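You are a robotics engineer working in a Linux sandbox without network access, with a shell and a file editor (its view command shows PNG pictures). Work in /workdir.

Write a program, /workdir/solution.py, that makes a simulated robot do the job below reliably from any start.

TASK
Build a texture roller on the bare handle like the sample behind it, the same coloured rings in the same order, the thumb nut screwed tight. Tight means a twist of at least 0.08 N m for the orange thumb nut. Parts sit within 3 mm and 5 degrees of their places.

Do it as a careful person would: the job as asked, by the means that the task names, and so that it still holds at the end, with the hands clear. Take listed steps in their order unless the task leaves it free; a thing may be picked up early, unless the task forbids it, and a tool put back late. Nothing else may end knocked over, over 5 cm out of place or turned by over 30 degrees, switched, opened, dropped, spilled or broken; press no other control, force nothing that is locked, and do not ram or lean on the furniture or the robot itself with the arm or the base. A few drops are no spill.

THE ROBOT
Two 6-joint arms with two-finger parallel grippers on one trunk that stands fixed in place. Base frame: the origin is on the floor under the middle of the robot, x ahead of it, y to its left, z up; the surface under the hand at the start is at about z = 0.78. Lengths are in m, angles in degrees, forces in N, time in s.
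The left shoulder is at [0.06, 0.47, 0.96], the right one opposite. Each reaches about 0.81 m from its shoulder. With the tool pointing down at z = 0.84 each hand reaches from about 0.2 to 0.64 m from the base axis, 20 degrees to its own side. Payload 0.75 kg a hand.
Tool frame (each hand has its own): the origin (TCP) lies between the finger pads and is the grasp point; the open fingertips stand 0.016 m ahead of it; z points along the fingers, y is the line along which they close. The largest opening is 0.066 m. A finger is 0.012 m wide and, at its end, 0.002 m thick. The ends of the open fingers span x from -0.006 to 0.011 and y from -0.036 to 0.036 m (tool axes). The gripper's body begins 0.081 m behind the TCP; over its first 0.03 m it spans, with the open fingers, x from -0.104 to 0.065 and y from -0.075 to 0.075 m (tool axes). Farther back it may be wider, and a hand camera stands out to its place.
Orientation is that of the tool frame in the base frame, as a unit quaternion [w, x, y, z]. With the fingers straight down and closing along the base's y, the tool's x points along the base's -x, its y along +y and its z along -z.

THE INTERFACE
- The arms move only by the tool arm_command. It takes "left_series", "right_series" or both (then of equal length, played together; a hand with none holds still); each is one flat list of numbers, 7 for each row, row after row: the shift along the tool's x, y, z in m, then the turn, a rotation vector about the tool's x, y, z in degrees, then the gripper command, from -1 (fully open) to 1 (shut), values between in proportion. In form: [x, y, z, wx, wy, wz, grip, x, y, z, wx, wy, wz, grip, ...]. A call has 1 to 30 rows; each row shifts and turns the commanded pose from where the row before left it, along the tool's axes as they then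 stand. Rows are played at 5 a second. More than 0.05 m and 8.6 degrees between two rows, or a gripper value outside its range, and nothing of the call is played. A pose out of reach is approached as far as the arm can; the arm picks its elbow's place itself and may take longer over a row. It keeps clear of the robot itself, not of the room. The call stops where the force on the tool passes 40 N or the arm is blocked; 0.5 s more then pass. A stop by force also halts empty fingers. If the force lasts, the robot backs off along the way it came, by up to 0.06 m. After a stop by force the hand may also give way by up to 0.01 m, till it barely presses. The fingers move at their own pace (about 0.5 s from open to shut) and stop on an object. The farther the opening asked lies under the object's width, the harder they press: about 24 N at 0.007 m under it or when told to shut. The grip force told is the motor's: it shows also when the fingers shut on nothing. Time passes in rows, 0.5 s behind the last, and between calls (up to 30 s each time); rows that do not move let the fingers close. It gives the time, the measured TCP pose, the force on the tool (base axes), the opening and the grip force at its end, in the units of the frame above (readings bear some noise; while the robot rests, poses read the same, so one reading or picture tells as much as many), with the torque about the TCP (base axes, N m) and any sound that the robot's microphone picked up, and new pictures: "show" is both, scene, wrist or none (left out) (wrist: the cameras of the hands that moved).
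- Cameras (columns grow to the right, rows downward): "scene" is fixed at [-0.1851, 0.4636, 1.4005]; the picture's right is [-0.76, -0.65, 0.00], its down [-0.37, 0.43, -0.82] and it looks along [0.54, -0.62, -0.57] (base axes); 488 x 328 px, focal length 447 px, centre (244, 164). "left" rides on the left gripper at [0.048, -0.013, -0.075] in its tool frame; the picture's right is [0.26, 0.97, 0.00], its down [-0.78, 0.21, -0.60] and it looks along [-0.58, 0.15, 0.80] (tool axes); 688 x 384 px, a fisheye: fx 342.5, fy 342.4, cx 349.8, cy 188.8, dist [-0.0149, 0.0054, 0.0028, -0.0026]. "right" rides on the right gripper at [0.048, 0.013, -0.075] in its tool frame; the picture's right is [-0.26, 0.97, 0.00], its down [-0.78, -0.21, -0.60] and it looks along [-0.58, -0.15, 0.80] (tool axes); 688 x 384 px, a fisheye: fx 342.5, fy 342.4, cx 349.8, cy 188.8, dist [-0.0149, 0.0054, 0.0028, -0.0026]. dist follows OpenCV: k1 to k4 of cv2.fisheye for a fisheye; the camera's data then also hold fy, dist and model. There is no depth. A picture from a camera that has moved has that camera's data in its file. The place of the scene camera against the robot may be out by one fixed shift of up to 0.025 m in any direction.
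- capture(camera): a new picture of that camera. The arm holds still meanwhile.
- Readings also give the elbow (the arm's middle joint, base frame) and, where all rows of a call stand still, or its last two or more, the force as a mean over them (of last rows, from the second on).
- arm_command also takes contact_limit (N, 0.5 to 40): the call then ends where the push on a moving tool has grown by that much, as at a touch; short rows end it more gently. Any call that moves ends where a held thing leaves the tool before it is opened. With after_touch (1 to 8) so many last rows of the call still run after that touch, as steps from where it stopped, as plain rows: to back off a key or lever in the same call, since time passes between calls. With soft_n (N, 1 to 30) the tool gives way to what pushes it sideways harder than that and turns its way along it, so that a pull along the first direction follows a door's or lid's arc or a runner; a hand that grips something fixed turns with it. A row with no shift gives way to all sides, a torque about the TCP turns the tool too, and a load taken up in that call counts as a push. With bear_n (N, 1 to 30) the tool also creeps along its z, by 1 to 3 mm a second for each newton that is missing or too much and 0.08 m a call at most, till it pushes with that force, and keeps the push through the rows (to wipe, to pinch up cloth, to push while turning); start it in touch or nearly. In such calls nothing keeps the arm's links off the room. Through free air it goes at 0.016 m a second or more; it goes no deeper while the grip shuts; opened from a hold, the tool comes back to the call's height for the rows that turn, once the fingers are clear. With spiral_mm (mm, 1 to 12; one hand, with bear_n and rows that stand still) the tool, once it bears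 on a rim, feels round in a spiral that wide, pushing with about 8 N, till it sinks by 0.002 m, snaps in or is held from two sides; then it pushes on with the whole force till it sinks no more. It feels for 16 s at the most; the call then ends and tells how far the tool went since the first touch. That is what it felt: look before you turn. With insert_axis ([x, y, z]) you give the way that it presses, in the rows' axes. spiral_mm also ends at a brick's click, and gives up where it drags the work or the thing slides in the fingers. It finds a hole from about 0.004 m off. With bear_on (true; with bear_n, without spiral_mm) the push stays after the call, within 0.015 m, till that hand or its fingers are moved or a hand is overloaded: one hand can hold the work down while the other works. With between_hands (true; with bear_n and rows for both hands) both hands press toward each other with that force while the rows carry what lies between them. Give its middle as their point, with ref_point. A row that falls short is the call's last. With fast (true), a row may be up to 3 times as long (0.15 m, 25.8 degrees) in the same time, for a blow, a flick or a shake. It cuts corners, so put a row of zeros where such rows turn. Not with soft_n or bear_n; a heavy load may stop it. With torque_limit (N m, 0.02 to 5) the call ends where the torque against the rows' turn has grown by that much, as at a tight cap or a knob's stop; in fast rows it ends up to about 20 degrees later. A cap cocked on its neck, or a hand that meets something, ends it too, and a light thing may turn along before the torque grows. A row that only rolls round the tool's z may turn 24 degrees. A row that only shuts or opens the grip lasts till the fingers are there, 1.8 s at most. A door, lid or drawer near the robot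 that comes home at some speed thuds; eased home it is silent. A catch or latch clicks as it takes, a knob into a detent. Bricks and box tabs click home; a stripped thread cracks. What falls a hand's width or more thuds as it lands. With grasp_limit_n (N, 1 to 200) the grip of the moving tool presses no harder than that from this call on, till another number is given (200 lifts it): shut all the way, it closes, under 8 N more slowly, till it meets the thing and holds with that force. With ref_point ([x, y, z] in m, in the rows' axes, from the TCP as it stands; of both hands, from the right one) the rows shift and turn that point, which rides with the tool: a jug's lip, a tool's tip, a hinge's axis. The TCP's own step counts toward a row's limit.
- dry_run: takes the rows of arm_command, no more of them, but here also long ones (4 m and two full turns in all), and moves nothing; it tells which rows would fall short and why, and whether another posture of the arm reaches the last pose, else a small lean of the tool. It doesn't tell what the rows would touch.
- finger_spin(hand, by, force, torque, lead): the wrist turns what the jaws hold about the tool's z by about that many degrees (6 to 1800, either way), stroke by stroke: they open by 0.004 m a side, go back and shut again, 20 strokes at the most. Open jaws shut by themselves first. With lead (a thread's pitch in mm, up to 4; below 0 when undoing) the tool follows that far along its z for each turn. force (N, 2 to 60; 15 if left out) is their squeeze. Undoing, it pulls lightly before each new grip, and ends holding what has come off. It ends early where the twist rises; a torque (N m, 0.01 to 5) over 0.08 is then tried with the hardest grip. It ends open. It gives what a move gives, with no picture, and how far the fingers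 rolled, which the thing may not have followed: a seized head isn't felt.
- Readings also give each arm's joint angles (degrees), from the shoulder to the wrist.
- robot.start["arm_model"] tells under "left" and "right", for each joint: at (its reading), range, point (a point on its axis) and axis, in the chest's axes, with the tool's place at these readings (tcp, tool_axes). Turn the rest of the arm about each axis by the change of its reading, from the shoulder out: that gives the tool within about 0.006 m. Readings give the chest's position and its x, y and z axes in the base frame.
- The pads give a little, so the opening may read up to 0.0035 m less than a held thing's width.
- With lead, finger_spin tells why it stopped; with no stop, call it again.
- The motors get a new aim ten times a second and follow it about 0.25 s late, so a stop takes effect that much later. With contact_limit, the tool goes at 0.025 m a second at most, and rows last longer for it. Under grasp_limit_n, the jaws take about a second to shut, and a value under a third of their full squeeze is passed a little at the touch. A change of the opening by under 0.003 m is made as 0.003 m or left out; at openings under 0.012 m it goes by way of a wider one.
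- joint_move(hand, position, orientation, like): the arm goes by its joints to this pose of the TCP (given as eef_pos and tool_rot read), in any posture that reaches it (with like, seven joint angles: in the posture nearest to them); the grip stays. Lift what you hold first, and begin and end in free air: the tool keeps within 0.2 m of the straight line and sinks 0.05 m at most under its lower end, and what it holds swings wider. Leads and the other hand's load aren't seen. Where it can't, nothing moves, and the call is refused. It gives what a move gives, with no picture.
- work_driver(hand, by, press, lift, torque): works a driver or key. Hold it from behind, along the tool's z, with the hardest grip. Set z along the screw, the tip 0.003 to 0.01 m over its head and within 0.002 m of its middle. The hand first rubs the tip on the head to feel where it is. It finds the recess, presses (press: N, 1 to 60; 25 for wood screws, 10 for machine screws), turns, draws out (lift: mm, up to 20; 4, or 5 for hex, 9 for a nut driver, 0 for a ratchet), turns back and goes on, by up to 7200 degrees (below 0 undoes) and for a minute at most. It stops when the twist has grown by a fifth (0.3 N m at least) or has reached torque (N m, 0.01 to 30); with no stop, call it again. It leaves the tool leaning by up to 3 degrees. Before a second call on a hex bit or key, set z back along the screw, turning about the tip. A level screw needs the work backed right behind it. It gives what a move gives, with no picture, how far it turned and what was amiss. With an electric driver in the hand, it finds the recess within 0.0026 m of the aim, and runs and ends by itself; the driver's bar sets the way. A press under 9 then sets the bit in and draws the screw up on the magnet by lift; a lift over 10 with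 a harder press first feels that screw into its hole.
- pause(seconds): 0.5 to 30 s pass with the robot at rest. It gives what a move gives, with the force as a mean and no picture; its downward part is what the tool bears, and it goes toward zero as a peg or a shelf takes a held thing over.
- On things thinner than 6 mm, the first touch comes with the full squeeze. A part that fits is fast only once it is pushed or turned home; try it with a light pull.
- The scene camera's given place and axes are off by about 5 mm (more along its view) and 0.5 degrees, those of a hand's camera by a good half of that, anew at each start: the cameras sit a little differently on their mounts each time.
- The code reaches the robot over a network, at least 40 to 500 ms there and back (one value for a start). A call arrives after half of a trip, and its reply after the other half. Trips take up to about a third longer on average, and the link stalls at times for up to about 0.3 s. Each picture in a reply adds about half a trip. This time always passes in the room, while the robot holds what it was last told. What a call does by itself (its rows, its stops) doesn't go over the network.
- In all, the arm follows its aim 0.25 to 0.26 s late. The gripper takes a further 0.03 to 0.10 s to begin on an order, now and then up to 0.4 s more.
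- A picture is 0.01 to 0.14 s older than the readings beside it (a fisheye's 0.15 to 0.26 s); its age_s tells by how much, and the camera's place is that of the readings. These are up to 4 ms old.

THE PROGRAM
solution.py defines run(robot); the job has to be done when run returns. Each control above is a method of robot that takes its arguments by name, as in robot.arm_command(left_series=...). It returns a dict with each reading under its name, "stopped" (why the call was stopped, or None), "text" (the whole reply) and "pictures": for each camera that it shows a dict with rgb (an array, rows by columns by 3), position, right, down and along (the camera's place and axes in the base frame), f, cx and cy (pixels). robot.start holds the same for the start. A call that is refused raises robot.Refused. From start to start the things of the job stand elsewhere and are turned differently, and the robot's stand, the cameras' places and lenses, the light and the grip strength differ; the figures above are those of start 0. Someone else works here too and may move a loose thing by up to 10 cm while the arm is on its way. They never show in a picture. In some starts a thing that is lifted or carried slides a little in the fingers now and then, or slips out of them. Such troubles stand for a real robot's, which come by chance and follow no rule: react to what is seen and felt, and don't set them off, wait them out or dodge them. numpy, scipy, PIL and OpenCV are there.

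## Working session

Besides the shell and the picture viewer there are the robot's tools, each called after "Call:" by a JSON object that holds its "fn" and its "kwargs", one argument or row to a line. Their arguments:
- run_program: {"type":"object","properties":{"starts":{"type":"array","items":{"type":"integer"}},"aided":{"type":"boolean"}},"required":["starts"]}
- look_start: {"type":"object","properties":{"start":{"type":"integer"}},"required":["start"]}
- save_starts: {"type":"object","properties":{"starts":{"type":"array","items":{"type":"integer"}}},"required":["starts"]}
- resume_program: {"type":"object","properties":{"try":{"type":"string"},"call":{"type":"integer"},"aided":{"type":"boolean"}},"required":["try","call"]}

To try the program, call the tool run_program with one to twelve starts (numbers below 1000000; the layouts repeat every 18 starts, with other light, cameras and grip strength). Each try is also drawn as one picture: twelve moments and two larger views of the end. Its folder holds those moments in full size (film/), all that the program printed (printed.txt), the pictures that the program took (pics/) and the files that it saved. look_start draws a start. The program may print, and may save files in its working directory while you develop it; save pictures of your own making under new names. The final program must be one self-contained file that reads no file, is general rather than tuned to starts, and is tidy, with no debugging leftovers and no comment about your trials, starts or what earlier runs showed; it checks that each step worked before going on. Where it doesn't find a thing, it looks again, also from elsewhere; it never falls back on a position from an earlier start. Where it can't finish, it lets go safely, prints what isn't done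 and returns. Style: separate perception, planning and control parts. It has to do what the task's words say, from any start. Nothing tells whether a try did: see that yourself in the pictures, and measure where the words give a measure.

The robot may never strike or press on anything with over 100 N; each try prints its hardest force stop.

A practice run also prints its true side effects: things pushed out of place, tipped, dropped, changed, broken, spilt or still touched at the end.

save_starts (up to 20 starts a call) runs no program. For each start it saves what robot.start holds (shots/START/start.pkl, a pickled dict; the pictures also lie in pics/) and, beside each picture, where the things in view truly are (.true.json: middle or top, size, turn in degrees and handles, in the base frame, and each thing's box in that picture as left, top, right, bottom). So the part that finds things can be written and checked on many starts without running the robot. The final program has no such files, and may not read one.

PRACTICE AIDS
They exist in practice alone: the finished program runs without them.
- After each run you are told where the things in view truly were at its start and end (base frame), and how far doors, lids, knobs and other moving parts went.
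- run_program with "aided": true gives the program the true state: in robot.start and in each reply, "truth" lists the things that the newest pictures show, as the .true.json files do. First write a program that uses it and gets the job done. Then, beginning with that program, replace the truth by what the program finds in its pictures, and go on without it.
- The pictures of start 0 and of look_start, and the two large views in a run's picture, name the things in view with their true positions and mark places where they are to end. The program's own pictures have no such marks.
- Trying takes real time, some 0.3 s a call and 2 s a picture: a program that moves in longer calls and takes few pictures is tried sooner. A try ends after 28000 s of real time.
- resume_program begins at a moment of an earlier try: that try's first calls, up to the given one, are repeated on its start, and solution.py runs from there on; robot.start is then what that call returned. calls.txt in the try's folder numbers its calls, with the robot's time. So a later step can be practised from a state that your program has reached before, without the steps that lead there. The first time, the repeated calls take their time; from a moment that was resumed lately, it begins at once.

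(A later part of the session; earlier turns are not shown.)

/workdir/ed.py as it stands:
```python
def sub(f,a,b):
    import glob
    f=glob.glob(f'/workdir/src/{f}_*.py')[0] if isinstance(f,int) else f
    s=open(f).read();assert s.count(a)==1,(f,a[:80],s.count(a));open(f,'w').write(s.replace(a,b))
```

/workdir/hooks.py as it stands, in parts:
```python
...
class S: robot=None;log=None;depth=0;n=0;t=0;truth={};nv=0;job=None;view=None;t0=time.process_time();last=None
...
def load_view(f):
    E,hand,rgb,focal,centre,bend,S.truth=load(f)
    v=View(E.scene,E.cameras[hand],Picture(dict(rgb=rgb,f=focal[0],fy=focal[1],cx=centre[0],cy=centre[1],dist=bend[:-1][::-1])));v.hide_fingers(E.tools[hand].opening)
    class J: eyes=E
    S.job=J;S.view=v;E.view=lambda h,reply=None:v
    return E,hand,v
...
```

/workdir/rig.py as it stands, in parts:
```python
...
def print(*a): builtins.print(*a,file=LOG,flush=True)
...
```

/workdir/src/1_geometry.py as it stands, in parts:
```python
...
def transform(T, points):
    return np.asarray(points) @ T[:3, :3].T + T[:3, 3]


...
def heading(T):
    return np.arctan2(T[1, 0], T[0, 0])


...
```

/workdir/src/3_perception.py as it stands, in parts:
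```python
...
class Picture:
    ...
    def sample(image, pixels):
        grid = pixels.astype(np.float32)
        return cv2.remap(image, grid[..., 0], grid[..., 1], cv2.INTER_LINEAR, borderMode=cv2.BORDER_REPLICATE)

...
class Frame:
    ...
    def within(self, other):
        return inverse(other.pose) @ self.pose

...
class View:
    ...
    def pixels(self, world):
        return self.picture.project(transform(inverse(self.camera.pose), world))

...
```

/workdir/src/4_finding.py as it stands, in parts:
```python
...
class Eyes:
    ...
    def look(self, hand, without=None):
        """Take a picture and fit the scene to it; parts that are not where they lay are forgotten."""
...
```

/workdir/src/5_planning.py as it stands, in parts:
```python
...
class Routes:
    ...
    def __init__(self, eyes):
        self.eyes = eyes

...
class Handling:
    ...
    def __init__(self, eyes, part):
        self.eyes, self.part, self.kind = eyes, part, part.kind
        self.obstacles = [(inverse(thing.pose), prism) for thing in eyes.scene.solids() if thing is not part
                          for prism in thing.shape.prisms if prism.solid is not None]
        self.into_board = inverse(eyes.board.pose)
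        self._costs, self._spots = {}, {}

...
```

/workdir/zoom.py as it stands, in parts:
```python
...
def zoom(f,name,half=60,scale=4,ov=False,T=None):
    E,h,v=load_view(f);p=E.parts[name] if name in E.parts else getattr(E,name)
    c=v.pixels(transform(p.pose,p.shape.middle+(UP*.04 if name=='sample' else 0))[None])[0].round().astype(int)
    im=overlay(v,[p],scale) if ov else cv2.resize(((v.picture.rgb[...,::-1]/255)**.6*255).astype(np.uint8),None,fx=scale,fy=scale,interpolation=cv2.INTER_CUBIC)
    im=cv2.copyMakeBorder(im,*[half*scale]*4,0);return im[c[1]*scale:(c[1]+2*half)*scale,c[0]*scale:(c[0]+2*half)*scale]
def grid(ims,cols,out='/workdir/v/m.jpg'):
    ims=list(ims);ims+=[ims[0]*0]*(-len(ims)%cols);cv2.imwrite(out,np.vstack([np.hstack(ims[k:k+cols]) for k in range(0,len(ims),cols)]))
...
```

```bash
cd /workdir && cat hooks.py dev.py zoom.py t12.py; ls runs runs/012_start1 | head -80
```

```text
import dev,builtins,os,io,traceback,functools
from dev import *
cv2.setNumThreads(1)
class Pk(pickle.Pickler):
    def persistent_id(s,o):
        if isinstance(o,Proxy): return ('robot',)
        if isinstance(o,Kind): return ('kind',[n for n,k in KINDS.items() if k is o][0])
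        if isinstance(o,Shape):
            for n,k in KINDS.items():
                for i,sh in enumerate(k.shapes):
                    if sh is o: return ('shape',n,i)
            n=len(o.prisms);return ('fix',{1:'label',3:'sample0',7:'sample',4:'handle'}.get(n,'board'))
class Upk(pickle.Unpickler):
    def persistent_load(s,p):
        if p[0]=='robot': return S.robot
        if p[0]=='kind': return KINDS[p[1]]
        if p[0]=='shape': return KINDS[p[1]].shapes[p[2]]
        return dict(label=label_shape,sample0=lambda:sample_shape([]),sample=lambda:sample_shape(ORDER),handle=handle_shape,board=board_shape)[p[1]]()
def dump(o,f): Pk(open(f,'wb')).dump(o)
def load(f): return Upk(open(f,'rb')).load()
class S: robot=None;log=None;depth=0;n=0;t=0;truth={};nv=0;job=None;view=None;t0=time.process_time();last=None
def log(*a): builtins.print('%4d %5.0f %s'%(S.n,S.t,'  '*S.depth),*a,file=S.log,flush=True)
def say(*a): log('PRINT',*a);builtins.print(S.n,*a)
class Proxy:
    def __init__(s,r): s.r=r;s.start=r.start;s.Refused=r.Refused
    def took(s,r):
        S.n+=1;S.t=r.get('time_s',S.t)
        if 'time_s' in r: S.last=r
        for t in r.get('truth') or []: S.truth[t['name']]=dict(t,n=S.n)
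        if r.get('stopped'): log('STOP',r['stopped'])
        for l in r['text'].split('\n'):
            if 'sound' in l.lower() or 'heard' in l.lower() or 'short' in l.lower(): log('TEXT',l[:200])
        return r
    def arm_command(s,**k): return s.took(s.r.arm_command(**k))
    def capture(s,**k): return s.took(s.r.capture(**k))
    def pause(s,**k): return s.took(s.r.pause(**k))
def tr(name):
    t=S.truth.get(TN.get(name,name));b=S.truth.get('roller board')
    if not t or not b: return ''
    return 'TRUE%s %s z%s yaw%s tilt%s'%('' if t['n']==S.n else '(old)',((np.array(t['centre'])-b['centre'])[:2]*1000).round(),((np.array(t['foot_top_z'])-.789)*1000).round(),t['yaw'],t['tilt'])
def est(p):
    if not p.known: return p.name+' unknown'
    E=S.job.eyes;T=p.within(E.board);H=p.within(E.handle)
    s='%s[%s] %s z%.1f yaw%.0f tilt%.1f'%(p.name,p.parent.hand if p.held else p.parent.name,(transform(T,p.shape.middle)[:2]*1000).round(1),T[2,3]*1000,heading(T)/DEG,np.arccos(T[2,2])/DEG)
    if np.hypot(*H[:2,3])<.02: s+=' axle%s'%(H[:2,3]*1000).round(1)
    if p.held: s+=' inhand%s'%(p.relative[:3,3]*1000).round(1)
    return s
def fmt(a):
    if isinstance(a,Part): return a.name
    if isinstance(a,Arm): return a.hand
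    if isinstance(a,np.ndarray) and a.shape==(4,4): return '%s yaw%.0f lean%.0f'%((a[:3,3]*1000).round(),wrap(heading(a)+np.pi*(a[2,2]<0))/DEG,lean(a)/DEG)
    if isinstance(a,(str,bool,int,float,list)) or a is None: return str(a)
    return ''
def shot(tag,view=None):
    view=view or S.view;cv2.imwrite('o%04d_%s.jpg'%(S.n,tag),overlay(view,scale=1.5),[1,80])
def hook(cls,name,after=None,before=None,quiet=False):
    f=getattr(cls,name);static=isinstance(cls.__dict__[name],staticmethod)
    @functools.wraps(f)
    def g(*a,**k):
        if not quiet: log(name,*map(fmt,a[0 if static else 1:]))
        if before: before(*a,**k)
        S.depth+=1;n=S.n
        try:
            r=f(*a,**k)
            if after: S.n0=n;after(r,*a,**k)
            return r
        finally: S.depth-=1
    setattr(cls,name,staticmethod(g) if static else g)
def install():
    dev.print=say
    def keep(j,part): dump(j,'job_%s_%d.pkl'%(part.name,S.n))
    for n in 'survey find_fixture calibrate read_sample search pick take deliver set_aside set_down thread_on withdraw travel'.split(): hook(Job,n)
    hook(Job,'mount',before=keep,after=lambda r,j,p:log('MOUNTED',est(p),tr(p.name),'cpu %.0f'%(time.process_time()-S.t0)));hook(Job,'tighten',before=keep)
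    def viewed(r,E,hand,reply=None): S.view=r;dump((E,hand,r.picture.rgb.astype(np.uint8),r.picture.focal,r.picture.centre,r.picture.bend,S.truth),'view_%04d_%s.pkl'%(S.n,hand))
    hook(Eyes,'view',quiet=True,after=viewed)
    def watched(r,E,hand,part):
        log('watch',r,est(part),'b%.2f'%(E.belief(S.view,part) if part.known else 0),'fix%.2f'%S.view.agreement([E.board,E.label,E.sample,E.handle]),tr(part.name));shot(part.name)
    hook(Eyes,'watch',quiet=True,after=watched)
    hook(Eyes,'find',quiet=True,after=lambda r,E,v,p:(log('find',r,est(p),tr(p.name)),shot('find')))
    for n in ('find_fixture','recognise_fixture'): hook(Eyes,n,quiet=True,after=lambda r,E,v,n=n:(log(n,r,v.camera.parent.hand,(E.board.pose[:3,3]*1000).round() if E.board.known else '',v.camera.parent.error/DEG),shot('fix'+v.camera.parent.hand,v)))
    hook(Eyes,'take_stock',quiet=True,after=lambda r,E,v:(log('stock',*[n for n,p in E.parts.items() if p.known],'fix%.2f'%v.agreement([E.board,E.label,E.sample,E.handle])),shot('stock',v)))
    hook(Eyes,'read_rings',quiet=True,after=lambda r,*a:log('rings',r))
    hook(Handling,'hold',quiet=True,after=lambda r,H,near=None:log('hold %.1f'%r.cost,r.hand,fmt(H.part.pose@r.grip),'->',(lambda p:'%.1f %s %s tool %s'%(p.cost,p.base.name,fmt(p.place),fmt(p.base.pose@p.place@r.grip)))(H.placement(r.hand,r.grip))))
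    def settled(r,A,goal,point=FINGERTIP,**k): log('settled %d'%(S.n-S.n0),((transform(A.tool.pose,point)-transform(goal,point))*1000).round(1),'lag',((A.command-A.tool.read_pose)[:3,3]*1000).round(1),'q',(A.tool.joints/DEG).round())
    hook(Arm,'settle',quiet=True,after=settled)
    hook(Arm,'shut',quiet=True,after=lambda r,A:log('shut %.1f'%(A.tool.opening*1000)))
    hook(Arm,'roll',quiet=True,after=lambda r,A,*a,**k:log('rolled to %.0f twist %.2f'%(A.rolled/DEG,A.tool.twist)))
    hook(Arm,'turn_about',quiet=True,after=lambda r,A,*a,**k:log('turned to %.0f twist %.2f w %.1f'%(A.rolled/DEG,A.tool.twist,A.tool.opening*1000)))
def load_view(f):
    E,hand,rgb,focal,centre,bend,S.truth=load(f)
    v=View(E.scene,E.cameras[hand],Picture(dict(rgb=rgb,f=focal[0],fy=focal[1],cx=centre[0],cy=centre[1],dist=bend[:-1][::-1])));v.hide_fingers(E.tools[hand].opening)
    class J: eyes=E
    S.job=J;S.view=v;E.view=lambda h,reply=None:v
    return E,hand,v
def main(robot,state=None,script=None):
    S.log=open('log.txt','w');S.robot=Proxy(robot);install()
    for t in robot.start.get('truth') or []: S.truth[t['name']]=dict(t,n=0)
    try:
        if state:
            S.n=int(state.split('_')[-1][:-4]);S.job=j=load(state)
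        else: S.job=j=Job(S.robot)
        if script: exec(compile(open('/workdir/'+script).read(),script,'exec'),dict(globals(),j=j))
        elif state:
            names=['core',*j.order,'disc','washer','nut']
            for n in names:
                if not j.is_home(j.eyes.parts[n]): j.mount(j.eyes.parts[n])
            j.tighten(j.eyes.parts['nut']);j.withdraw()
        else: j.run()
    except Exception:
        say(traceback.format_exc())
    say('end cpu %.0f'%(time.process_time()-S.t0))
import glob,pickle,time,json
for f in sorted(glob.glob("/workdir/src/[1-9]_*.py")): exec(compile(open(f).read(),f,"exec"))
np.set_printoptions(linewidth=200,suppress=True,precision=2)
def overlay(view,things=None,scale=2,gamma=.7):
    im=cv2.resize(((view.picture.rgb[...,::-1]/255)**gamma*255).astype(np.uint8),None,fx=scale,fy=scale,interpolation=cv2.INTER_CUBIC)
    for o in view.outlines(things or view.scene.solids()):
        px=o.project()[0]
        for u,v in (px+.5)*scale-.5: cv2.circle(im,(int(u*8),int(v*8)),int(4*scale),(255,255,0),-1,cv2.LINE_AA,3)
        cv2.putText(im,'%s %.2f'%(getattr(o.thing,'name',''),o.agreement()),tuple(int(x) for x in px.mean(0)*scale),0,.5,(255,0,255),1,cv2.LINE_AA)
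    return im
def colourmap(pic):
    px=np.dstack(np.meshgrid(np.arange(688),np.arange(384)));L=np.dstack([pic.likeness(px,c) for c in COLOURS])
    pal=np.array(list(COLOURS.values()),np.uint8)[:,::-1];return (pal[L.argmax(-1)]*(.4+.6*pic.clear[...,None])).astype(np.uint8)
def truth_of(s):
    tr={}
    for f in glob.glob(f'/workdir/shots/{s}/pics/*.true.json'):
        j=json.load(open(f))
        for t in (j if isinstance(j,list) else j.get('things',j)): tr[t['name']]=t
    return tr
TN=dict(core='square core',disc='white end disc',washer='steel washer',nut='orange thumb nut',**{c:c+' texture ring' for c in RING_OUTLINES})
ORDER=['blue','yellow','red','green','black']
from hooks import *
import sys
def zoom(f,name,half=60,scale=4,ov=False,T=None):
    E,h,v=load_view(f);p=E.parts[name] if name in E.parts else getattr(E,name)
    c=v.pixels(transform(p.pose,p.shape.middle+(UP*.04 if name=='sample' else 0))[None])[0].round().astype(int)
    im=overlay(v,[p],scale) if ov else cv2.resize(((v.picture.rgb[...,::-1]/255)**.6*255).astype(np.uint8),None,fx=scale,fy=scale,interpolation=cv2.INTER_CUBIC)
    im=cv2.copyMakeBorder(im,*[half*scale]*4,0);return im[c[1]*scale:(c[1]+2*half)*scale,c[0]*scale:(c[0]+2*half)*scale]
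def grid(ims,cols,out='/workdir/v/m.jpg'):
    ims=list(ims);ims+=[ims[0]*0]*(-len(ims)%cols);cv2.imwrite(out,np.vstack([np.hstack(ims[k:k+cols]) for k in range(0,len(ims),cols)]))
if __name__=='__main__':
    grid([zoom(glob.glob('/workdir/runs/%s*/view_%04d_*.pkl'%(a.split(':')[0],int(a.split(':')[1])))[0],sys.argv[1],40,6) for a in sys.argv[2:]],4)
from zoom import *
ims=[]
for a in ['012_start1:410','012_start1:415','012_start1:444','012_start1:468']:
    E,h,v=load_view(glob.glob('/workdir/runs/%s*/view_%04d_*.pkl'%(a.split(':')[0],int(a.split(':')[1])))[0])
    p=E.parts['nut'];E.look(h,without=p);t=S.truth[TN['nut']];print(t,E.parts['disc'].relative[:3,3]*1000,E.parts['black'].relative[:3,3]*1000)
    z0={'410':97.9,'415':97.9,'444':95.6,'468':92.1}[a[-3:]]
    c=E.parts['disc'].relative[:2,3]
    for z in (z0,z0+13.3):
        x,y=np.meshgrid(np.linspace(-16,16,480),np.linspace(-16,16,480))
        W=transform(E.handle.pose,np.dstack([x*MM+c[0],y*MM+c[1],x*0+z*MM]))
        im=((v.picture.sample(v.picture.rgb,v.pixels(W))[...,::-1]/255)**.6*255).astype(np.uint8).copy()
        for r in (12,13): 
            for k in range(120): cv2.circle(im,(int(240+15*r*np.cos(k*3*DEG)),int(240+15*r*np.sin(k*3*DEG))),1,(255,255,0),-1)
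        ims.append(im)
grid(ims[0::2]+ims[1::2],4)
runs:
002_start0
003_start0
004_start1
005_start1
006_start0
007_start0
008_start0
009_start0
010_start0
011_start0
012_start0
012_start1

runs/012_start1:
calls.txt
film
film.png
job_black_207.pkl
job_blue_64.pkl
job_core_16.pkl
job_disc_237.pkl
job_green_170.pkl
job_nut_336.pkl
job_nut_410.pkl
job_red_135.pkl
job_washer_284.pkl
job_yellow_101.pkl
log.txt
o0000_fixleft.jpg
o0000_fixright.jpg
o0003_fixleft.jpg
o0005_fixleft.jpg
o0005_stock.jpg
o0007_stock.jpg
o0009_stock.jpg
o0011_stock.jpg
o0014_fixright.jpg
o0014_stock.jpg
o0016_stock.jpg
o0019_core.jpg
o0021_core.jpg
o0026_core.jpg
o0034_core.jpg
o0036_core.jpg
o0044_core.jpg
o0048_core.jpg
o0061_core.jpg
o0064_core.jpg
o0067_blue.jpg
o0069_blue.jpg
o0077_blue.jpg
o0081_blue.jpg
o0098_blue.jpg
o0101_blue.jpg
o0103_yellow.jpg
o0105_yellow.jpg
o0111_yellow.jpg
o0117_yellow.jpg
o0132_yellow.jpg
o0135_yellow.jpg
o0137_red.jpg
o0139_red.jpg
o0147_red.jpg
o0151_red.jpg
o0167_red.jpg
o0170_red.jpg
o0172_green.jpg
o0174_green.jpg
o0180_green.jpg
o0186_green.jpg
o0204_green.jpg
o0207_green.jpg
o0209_black.jpg
o0211_black.jpg
o0216_black.jpg
o0219_black.jpg
o0234_black.jpg
o0237_black.jpg
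o0241_disc.jpg
```

```bash
cd /workdir && export OMP_NUM_THREADS=1 && ./lg 012_start1 336 484 'settled|turned' | head -70; ls runs/012_start1/view_0[34]* runs/012_start0/view_03* | tr '\n' ' '; python zoom.py nut 012_start1:338 012_start1:340 012_start1:410 012_start1:415 012_start1:444 012_start1:468 2>&1 | tail -3
```

```text
336 find True washer[handle] [-50.3 40.2] z88.5 yaw0 tilt1.4 axle[-0.4 -0.2] TRUE [-51 40] z[88 91] yaw-74.0 tilt0
336 MOUNTED washer[handle] [-50.3 40.2] z88.5 yaw0 tilt1.4 axle[-0.4 -0.2] TRUE [-51 40] z[88 91] yaw-74.0 tilt0 cpu 77
336 mount nut
336 pick nut
336 hold 6.9 right [393 -185 806] yaw91 lean10 -> 4.9 board [-96 -48 0] yaw-45 lean0 tool [332 35 813] yaw46 lean10
337 travel right [393 -185 851] yaw91 lean10
340 watch True nut[board] [-39.7 -266.2] z-0.8 yaw0 tilt0.2 b0.83 fix0.66 TRUE [-41 -266] z[0 14] yaw69.0 tilt0
340 hold 5.4 right [391 -180 809] yaw91 lean0 -> 5.1 board [-96 -48 0] yaw60 lean0 tool [328 35 810] yaw151 lean0
340 take right nut [391 -180 809] yaw91 lean0
342 watch True nut[board] [-39.9 -266.5] z-0.9 yaw1 tilt0.2 b0.67 fix0.77 TRUE [-41 -266] z[0 14] yaw69.0 tilt0
350 shut 24.5
350 deliver nut
350 set_down nut [-96 -48 0] yaw60 lean0
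350 travel right [328 36 834] yaw151 lean0
352 watch True nut[right] [-94.8 -48.1] z30.3 yaw58 tilt29.9 inhand[-0.2 0.9 16.3] b0.97 fix0.52 TRUE [-95 -47] z[28 43] yaw131.0 tilt1
359 TEXT right hand out of reach, approached as far as the arm can: row 1 (row 1: the arm would meet the robot's body; short by 0.003 m and 0.0 degrees)
360 TEXT right hand out of reach, approached as far as the arm can: row 1 (row 1: the arm would meet the robot's body; short by 0.004 m and 0.0 degrees)
361 TEXT right hand out of reach, approached as far as the arm can: row 1 (row 1: the arm would meet the robot's body; short by 0.003 m and 1.0 degrees)
362 TEXT right hand out of reach, approached as far as the arm can: row 1 (row 1: the arm would meet the robot's body; short by 0.003 m and 1.0 degrees)
363 pick nut
363 hold 1.0 left [337 35 810] yaw-29 lean0 -> 0.1 handle [0 0 99] yaw45 lean0 tool [378 121 909] yaw-44 lean0
364 travel left [337 35 855] yaw-29 lean0
368 watch True nut[board] [-90.1 -46.7] z-0.2 yaw60 tilt0.2 b0.88 fix0.65 TRUE [-91 -46] z[0 14] yaw136.0 tilt0
368 hold 1.1 left [340 34 810] yaw-29 lean0 -> 0.1 handle [0 0 99] yaw45 lean0 tool [378 121 909] yaw-44 lean0
368 take left nut [340 34 810] yaw-29 lean0
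370 watch True nut[board] [-90.2 -45.4] z-1.3 yaw60 tilt0.3 b0.84 fix0.69 TRUE [-91 -46] z[0 14] yaw136.0 tilt0
375 shut 24.2
375 deliver nut
375 thread_on nut [0 0 99] yaw45 lean0
375 travel left [378 120 933] yaw-43 lean1
377 watch True nut[left] [-59 43.4] z111.9 yaw49 tilt31.8 axle[-6.2 0.9] inhand[10.9 -1.5 25.4] b0.86 fix0.61 TRUE [-50 37] z[118 133] yaw122.0 tilt1
377 PRINT Trying again, as the left hand cannot reach its goal.
377 deliver nut
377 thread_on nut [0 0 99] yaw-30 lean0
377 travel left [366 102 928] yaw-121 lean33
379 watch True nut[left] [-54.4 27.3] z132.6 yaw-31 tilt20.3 axle[-3.3 -10.9] inhand[4.5 -0.6 16.5] b0.77 fix0.60 TRUE [-55 26] z[119 149] yaw41.0 tilt32
385 watch True nut[left] [-51 39.5] z106.0 yaw-31 tilt4.1 axle[-0.8 -1.2] inhand[4.2 0.3 16.5] b0.87 fix0.64 TRUE [-52 37] z[102 120] yaw44.0 tilt7
391 watch True nut[left] [-50.7 40.6] z108.5 yaw-31 tilt3.2 axle[-0.8 0.1] inhand[2.7 0.3 17.8] b0.92 fix0.62 TRUE [-51 39] z[104 125] yaw44.0 tilt11
397 watch True nut[left] [-50.6 39.5] z108.4 yaw-31 tilt0.6 axle[-0.6 -0.7] inhand[2.4 0.3 17.9] b0.98 fix0.64 TRUE [-51 38] z[104 126] yaw43.0 tilt14
407 watch True nut[left] [-50.7 39.9] z99.5 yaw-31 tilt0.5 axle[-0.6 -0.4] inhand[2.4 0.2 17.9] b0.88 fix0.63 TRUE [-51 39] z[95 117] yaw43.0 tilt14
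410 watch True nut[handle] [-50 39.8] z94.9 yaw-1 tilt1.0 axle[-0.1 0.2] b0.94 fix0.63 TRUE [-50 40] z[98 112] yaw44.0 tilt0
410 MOUNTED nut[handle] [-50 39.8] z94.9 yaw-1 tilt1.0 axle[-0.1 0.2] TRUE [-50 40] z[98 112] yaw44.0 tilt0 cpu 91
410 tighten nut
410 travel left [376 123 934] yaw106 lean0
413 watch True nut[handle] [-50.5 40.5] z95.7 yaw0 tilt1.8 axle[-0.5 1.2] b0.77 fix0.67 TRUE [-50 40] z[98 112] yaw44.0 tilt0
415 watch True nut[handle] [-50.7 40.5] z96.0 yaw0 tilt2.6 axle[-0.6 1.2] b0.79 fix0.69 TRUE [-50 40] z[98 112] yaw44.0 tilt0
425 shut 24.7
426 rolled to 150 twist -0.01
428 rolled to -150 twist 0.01
429 watch True nut[handle] [-51 40.5] z95.2 yaw1 tilt3.2 axle[-0.5 1.3] b0.78 fix0.64 TRUE [-51 40] z[97 111] yaw104.0 tilt0
435 shut 24.7
436 rolled to 150 twist 0.06
438 rolled to -150 twist 0.02
439 watch True nut[handle] [-50.9 40.5] z94.5 yaw1 tilt3.4 axle[-0.3 0.7] b0.85 fix0.67 TRUE [-50 40] z[97 111] yaw165.0 tilt0
440 shut 24.7
441 rolled to 150 twist 0.03
443 rolled to -150 twist -0.06
444 watch True nut[handle] [-50.3 40.7] z93.6 yaw2 tilt2.3 axle[-0.3 1.1] b0.76 fix0.66 TRUE [-50 40] z[96 110] yaw-134.0 tilt0
446 shut 24.7
447 rolled to 150 twist -0.00
449 rolled to -150 twist 0.01
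450 watch True nut[handle] [-50 39.5] z93.9 yaw0 tilt3.4 axle[-0.1 0.3] b0.74 fix0.66 TRUE [-50 40] z[95 109] yaw-74.0 tilt0
451 shut 24.7
452 rolled to 150 twist 0.02
454 rolled to -149 twist -0.01
455 watch True nut[handle] [-50.4 40.3] z92.6 yaw0 tilt2.3 axle[-0.5 0.7] b0.80 fix0.67 TRUE [-51 40] z[94 108] yaw-14.0 tilt0
459 shut 24.7
460 rolled to 150 twist 0.00
462 rolled to -149 twist -0.02
463 watch True nut[handle] [-50.2 39 ] z92.5 yaw0 tilt2.9 axle[-0.2 -0.1] b0.73 fix0.66 TRUE [-51 40] z[93 107] yaw47.0 tilt0
runs/012_start0/view_0300_right.pkl runs/012_start0/view_0304_right.pkl runs/012_start0/view_0307_right.pkl runs/012_start0/view_0310_right.pkl runs/012_start0/view_0312_right.pkl runs/012_start0/view_0317_right.pkl runs/012_start0/view_0321_right.pkl runs/012_start0/view_0336_right.pkl runs/012_start0/view_0339_right.pkl runs/012_start0/view_0343_left.pkl runs/012_start0/view_0347_right.pkl runs/012_start0/view_0350_left.pkl runs/012_start0/view_0353_right.pkl runs/012_start0/view_0355_right.pkl runs/012_start0/view_0357_right.pkl runs/012_start0/view_0359_right.pkl runs/012_start0/view_0361_right.pkl runs/012_start0/view_0364_left.pkl runs/012_start0/view_0367_right.pkl runs/012_start0/view_0369_right.pkl runs/012_start0/view_0371_right.pkl runs/012_start0/view_0374_left.pkl runs/012_start0/view_0376_left.pkl runs/012_start0/view_0378_left.pkl runs/012_start0/view_0381_right.pkl runs/012_start0/view_0383_right.pkl runs/012_start0/view_0385_right.pkl runs/012_start1/view_0304_left.pkl runs/012_start1/view_0314_left.pkl runs/012_start1/view_0317_left.pkl runs/012_start1/view_0321_right.pkl runs/012_start1/view_0324_right.pkl runs/012_start1/view_0327_right.pkl runs/012_start1/view_0330_right.pkl runs/012_start1/view_0332_right.pkl runs/012_start1/view_0336_left.pkl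 runs/012_start1/view_0340_right.pkl runs/012_start1/view_0342_right.pkl runs/012_start1/view_0352_right.pkl runs/012_start1/view_0368_left.pkl runs/012_start1/view_0370_left.pkl runs/012_start1/view_0377_left.pkl runs/012_start1/view_0379_left.pkl runs/012_start1/view_0385_left.pkl runs/012_start1/view_0391_left.pkl runs/012_start1/view_0397_left.pkl runs/012_start1/view_0407_left.pkl runs/012_start1/view_0410_left.pkl runs/012_start1/view_0413_left.pkl runs/012_start1/view_0415_left.pkl runs/012_start1/view_0429_left.pkl runs/012_start1/view_0439_left.pkl runs/012_start1/view_0444_left.pkl runs/012_start1/view_0450_left.pkl runs/012_start1/view_0455_left.pkl runs/012_start1/view_0463_left.pkl runs/012_start1/view_0468_left.pkl runs/012_start1/view_0473_left.pkl runs/012_start1/view_0484_left.pkl     grid([zoom(glob.glob('/workdir/runs/%s*/view_%04d_*.pkl'%(a.split(':')[0],int(a.split(':')[1])))[0],sys.argv[1],40,6) for a in sys.argv[2:]],4)
               ~~~~~~~~~~~~~~~~~~~~~~~~~~~~~~~~~~~~~~~~~~~~~~~~~~~~~~~~~~~~~~~~~~~~~~~~~~~~~~~~~~~~~^^^
IndexError: list index out of range
```

```bash
cd /workdir && export OMP_NUM_THREADS=1 && python zoom.py nut 012_start1:342 012_start1:352 012_start1:370 012_start1:377 012_start1:397 012_start1:407 012_start1:410 012_start1:415 012_start1:444 012_start1:468 012_start0:321 012_start0:336 2>&1 | tail -3
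```

```text
(no output)
```

View /workdir/v/m.jpg

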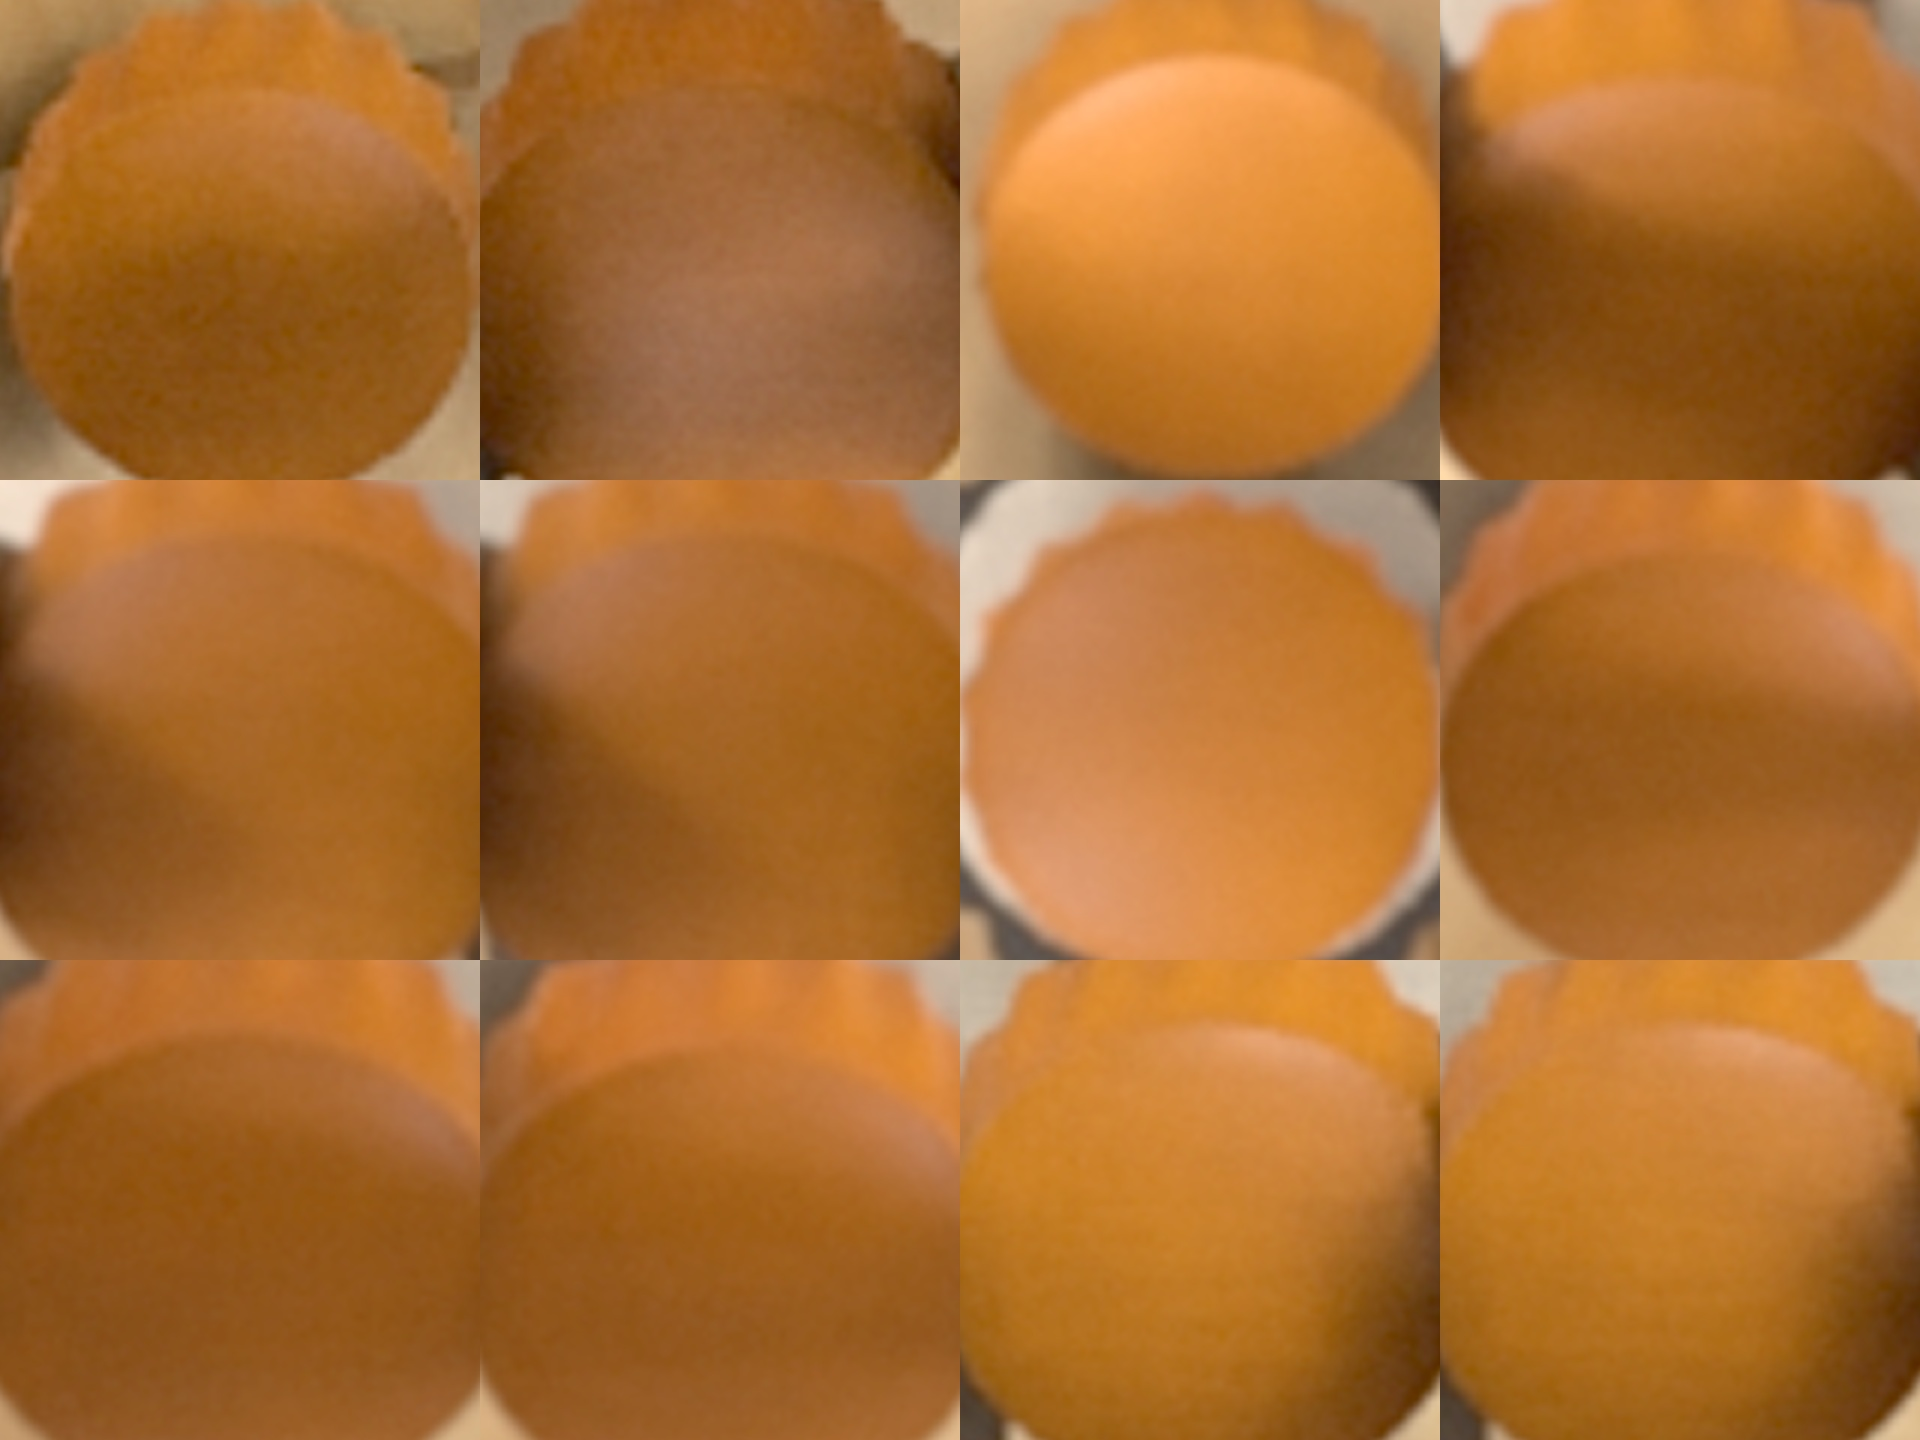

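```bash
cd /workdir && export OMP_NUM_THREADS=1 && cat > t13.py <<'E'
from zoom import *
g=lambda a:glob.glob('/workdir/runs/%s*/view_%04d_*.pkl'%(a.split(':')[0],int(a.split(':')[1])))[0]
ims=[zoom(g(a),'nut',66,4) for a in '012_start1:415 012_start1:484 012_start1:407 012_start0:336'.split()]
for a in '012_start1:7 012_start1:9 012_start0:7 012_start0:9'.split():
    E,h,v=load_view(g(a));E.look(h)
    c=v.pixels(transform(E.sample.pose,UP*.098)[None])[0].round().astype(int)
    im=cv2.resize(((v.picture.rgb[...,::-1]/255)**.6*255).astype(np.uint8),None,fx=6,fy=6,interpolation=cv2.INTER_CUBIC)
    im=cv2.copyMakeBorder(im,*[44*6]*4,0);ims.append(im[c[1]*6:(c[1]+88)*6,c[0]*6:(c[0]+88)*6])
grid(ims,4)
E
python t13.py
```

```text
(no output)
```

View /workdir/v/m.jpg

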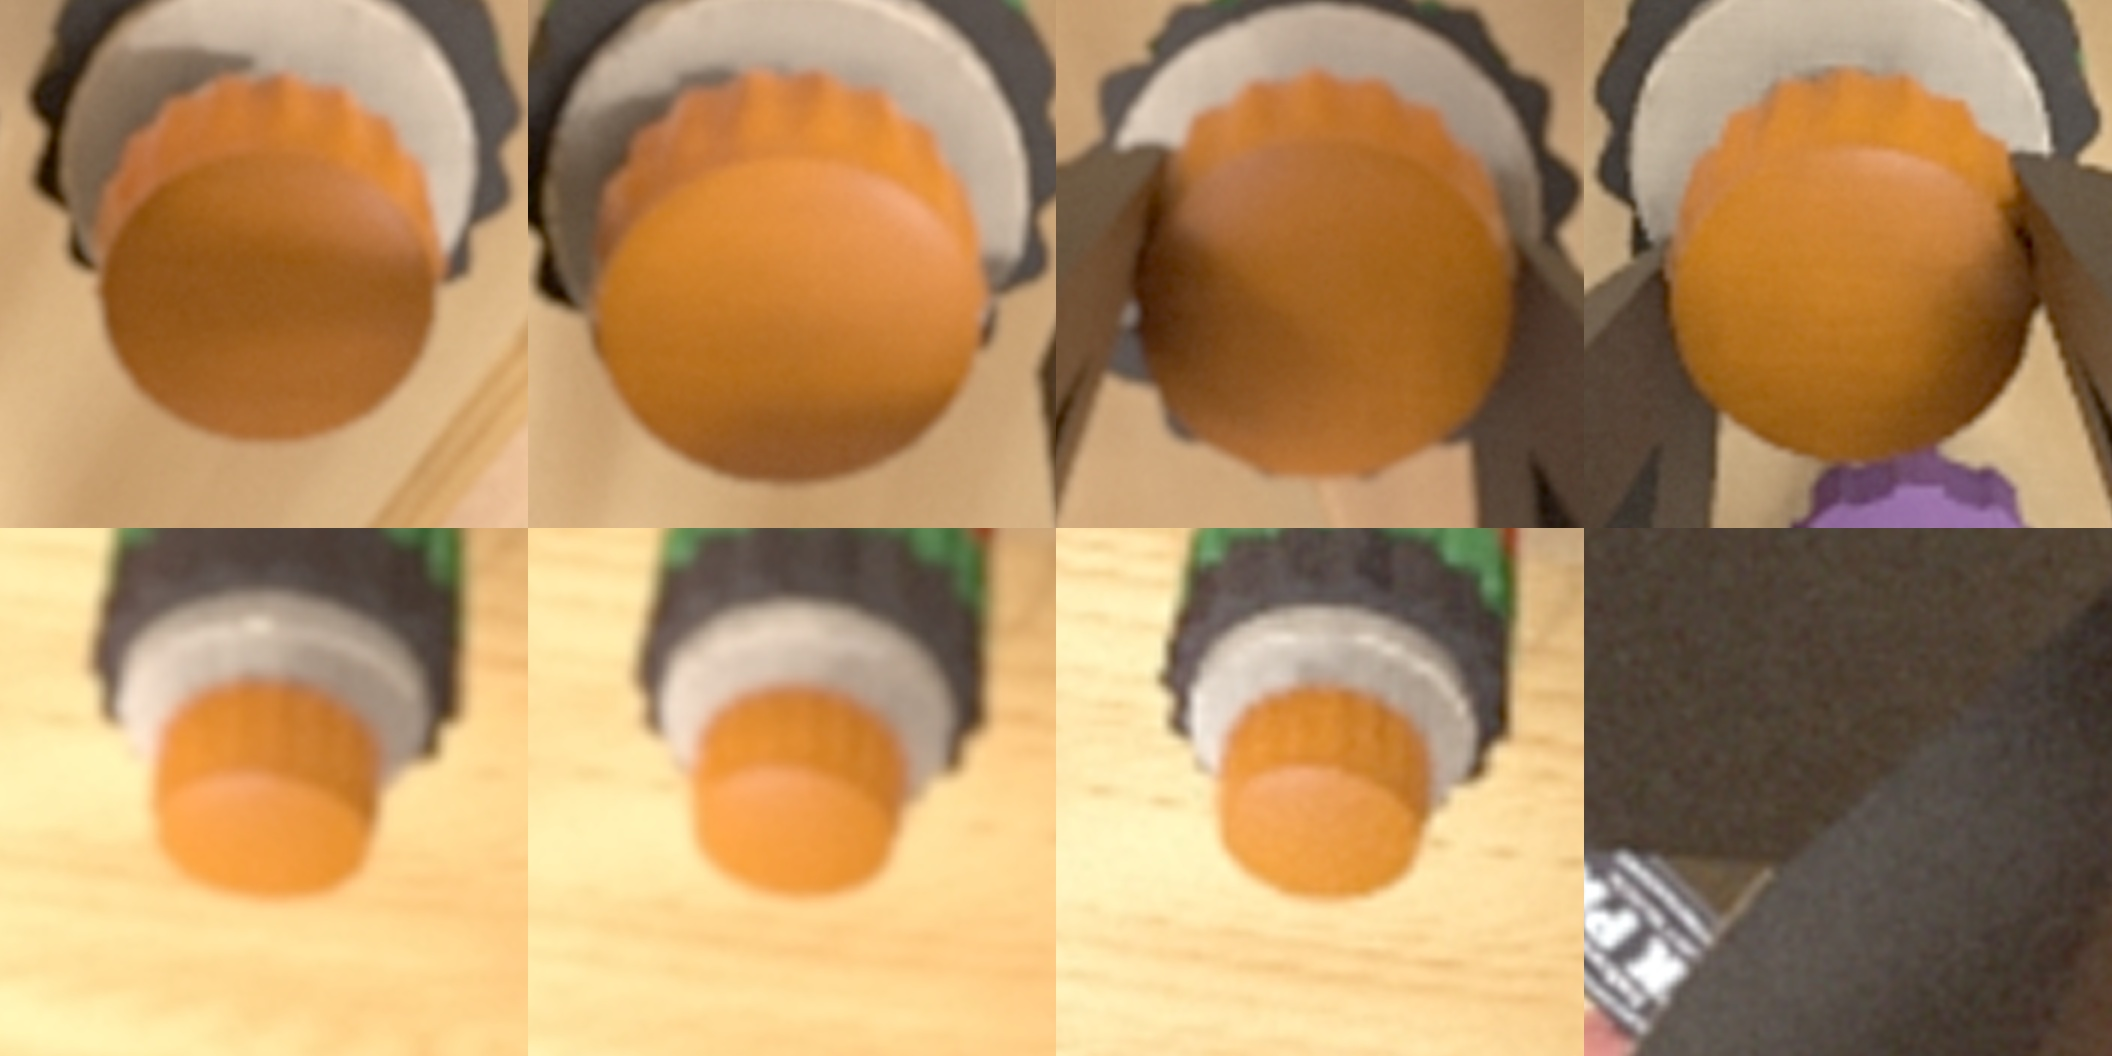

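```bash
cd /workdir && export OMP_NUM_THREADS=1 && python - <<'E'
from ed import sub
sub(2,'''    def __init__(self, outline, bottom, top, hole=None, at=(0, 0), step=1.0, weight=1.0, walls=True):
        self.outline = (outline + at) * MM
        self.hole = None if hole is None else (hole + at) * MM
        self.bottom, self.top = bottom * MM, top * MM
        self.step, self.weight, self.walls = step * MM, weight, walls
''','''    def __init__(self, outline, bottom, top, hole=None, at=(0, 0), step=1.0, weight=1.0, walls=True, rim=True):
        self.outline = (outline + at) * MM
        self.hole = None if hole is None else (hole + at) * MM
        self.bottom, self.top = bottom * MM, top * MM
        self.step, self.weight, self.walls, self.rim = step * MM, weight, walls, rim
''')
sub(2,'''            rows.append(np.c_[points, ones * self.top, along[side], normals[side], ones * UP, ones])
            if self.solid''','''            if self.rim:
                rows.append(np.c_[points, ones * self.top, along[side], normals[side], ones * UP, ones])
            if self.solid''')
E
cat > t14.py <<'E'
from zoom import *
# back-project the nut's outline on the axle to measure radii at given heights
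g=lambda a:glob.glob('/workdir/runs/%s*/view_%04d_*.pkl'%(a.split(':')[0],int(a.split(':')[1])))[0]
ims=[]
for a,z0 in [('012_start1:415',97.9),('012_start1:444',95.6),('012_start1:468',92.3),('012_start1:484',91.9)]:
    E,h,v=load_view(g(a));p=E.parts['nut'];E.look(h,without=p)
    print(a,S.truth[TN['nut']]['foot_top_z'],S.truth[TN['nut']]['yaw'],heading(E.handle.pose)/DEG)
    th,r=np.meshgrid(np.linspace(0,360,1440)*DEG,np.linspace(15,10,100))
    eye=v.camera.within(E.handle)[:3,3];th=th+np.arctan2(eye[1],eye[0])-np.pi/2
    for z in (z0,z0+12.7):
        W=transform(E.handle.pose,np.dstack([r*np.cos(th),r*np.sin(th),r*0+z])*MM)
        im=((v.picture.sample(v.picture.rgb,v.pixels(W))[...,::-1]/255)**.6*255).astype(np.uint8).copy()
        for y in (40,60): im[y,::6]=(255,255,0)
        ims.append(im)
grid(ims,1)
E
python t14.py
```

```text
012_start1:415 [0.887, 0.901] 44.0 1.1164100681596947
012_start1:444 [0.885, 0.899] -134.0 1.1721848457846922
012_start1:468 [0.881, 0.895] 108.0 1.5519712399600802
012_start1:484 [0.881, 0.895] 44.0 1.200923813706915
```

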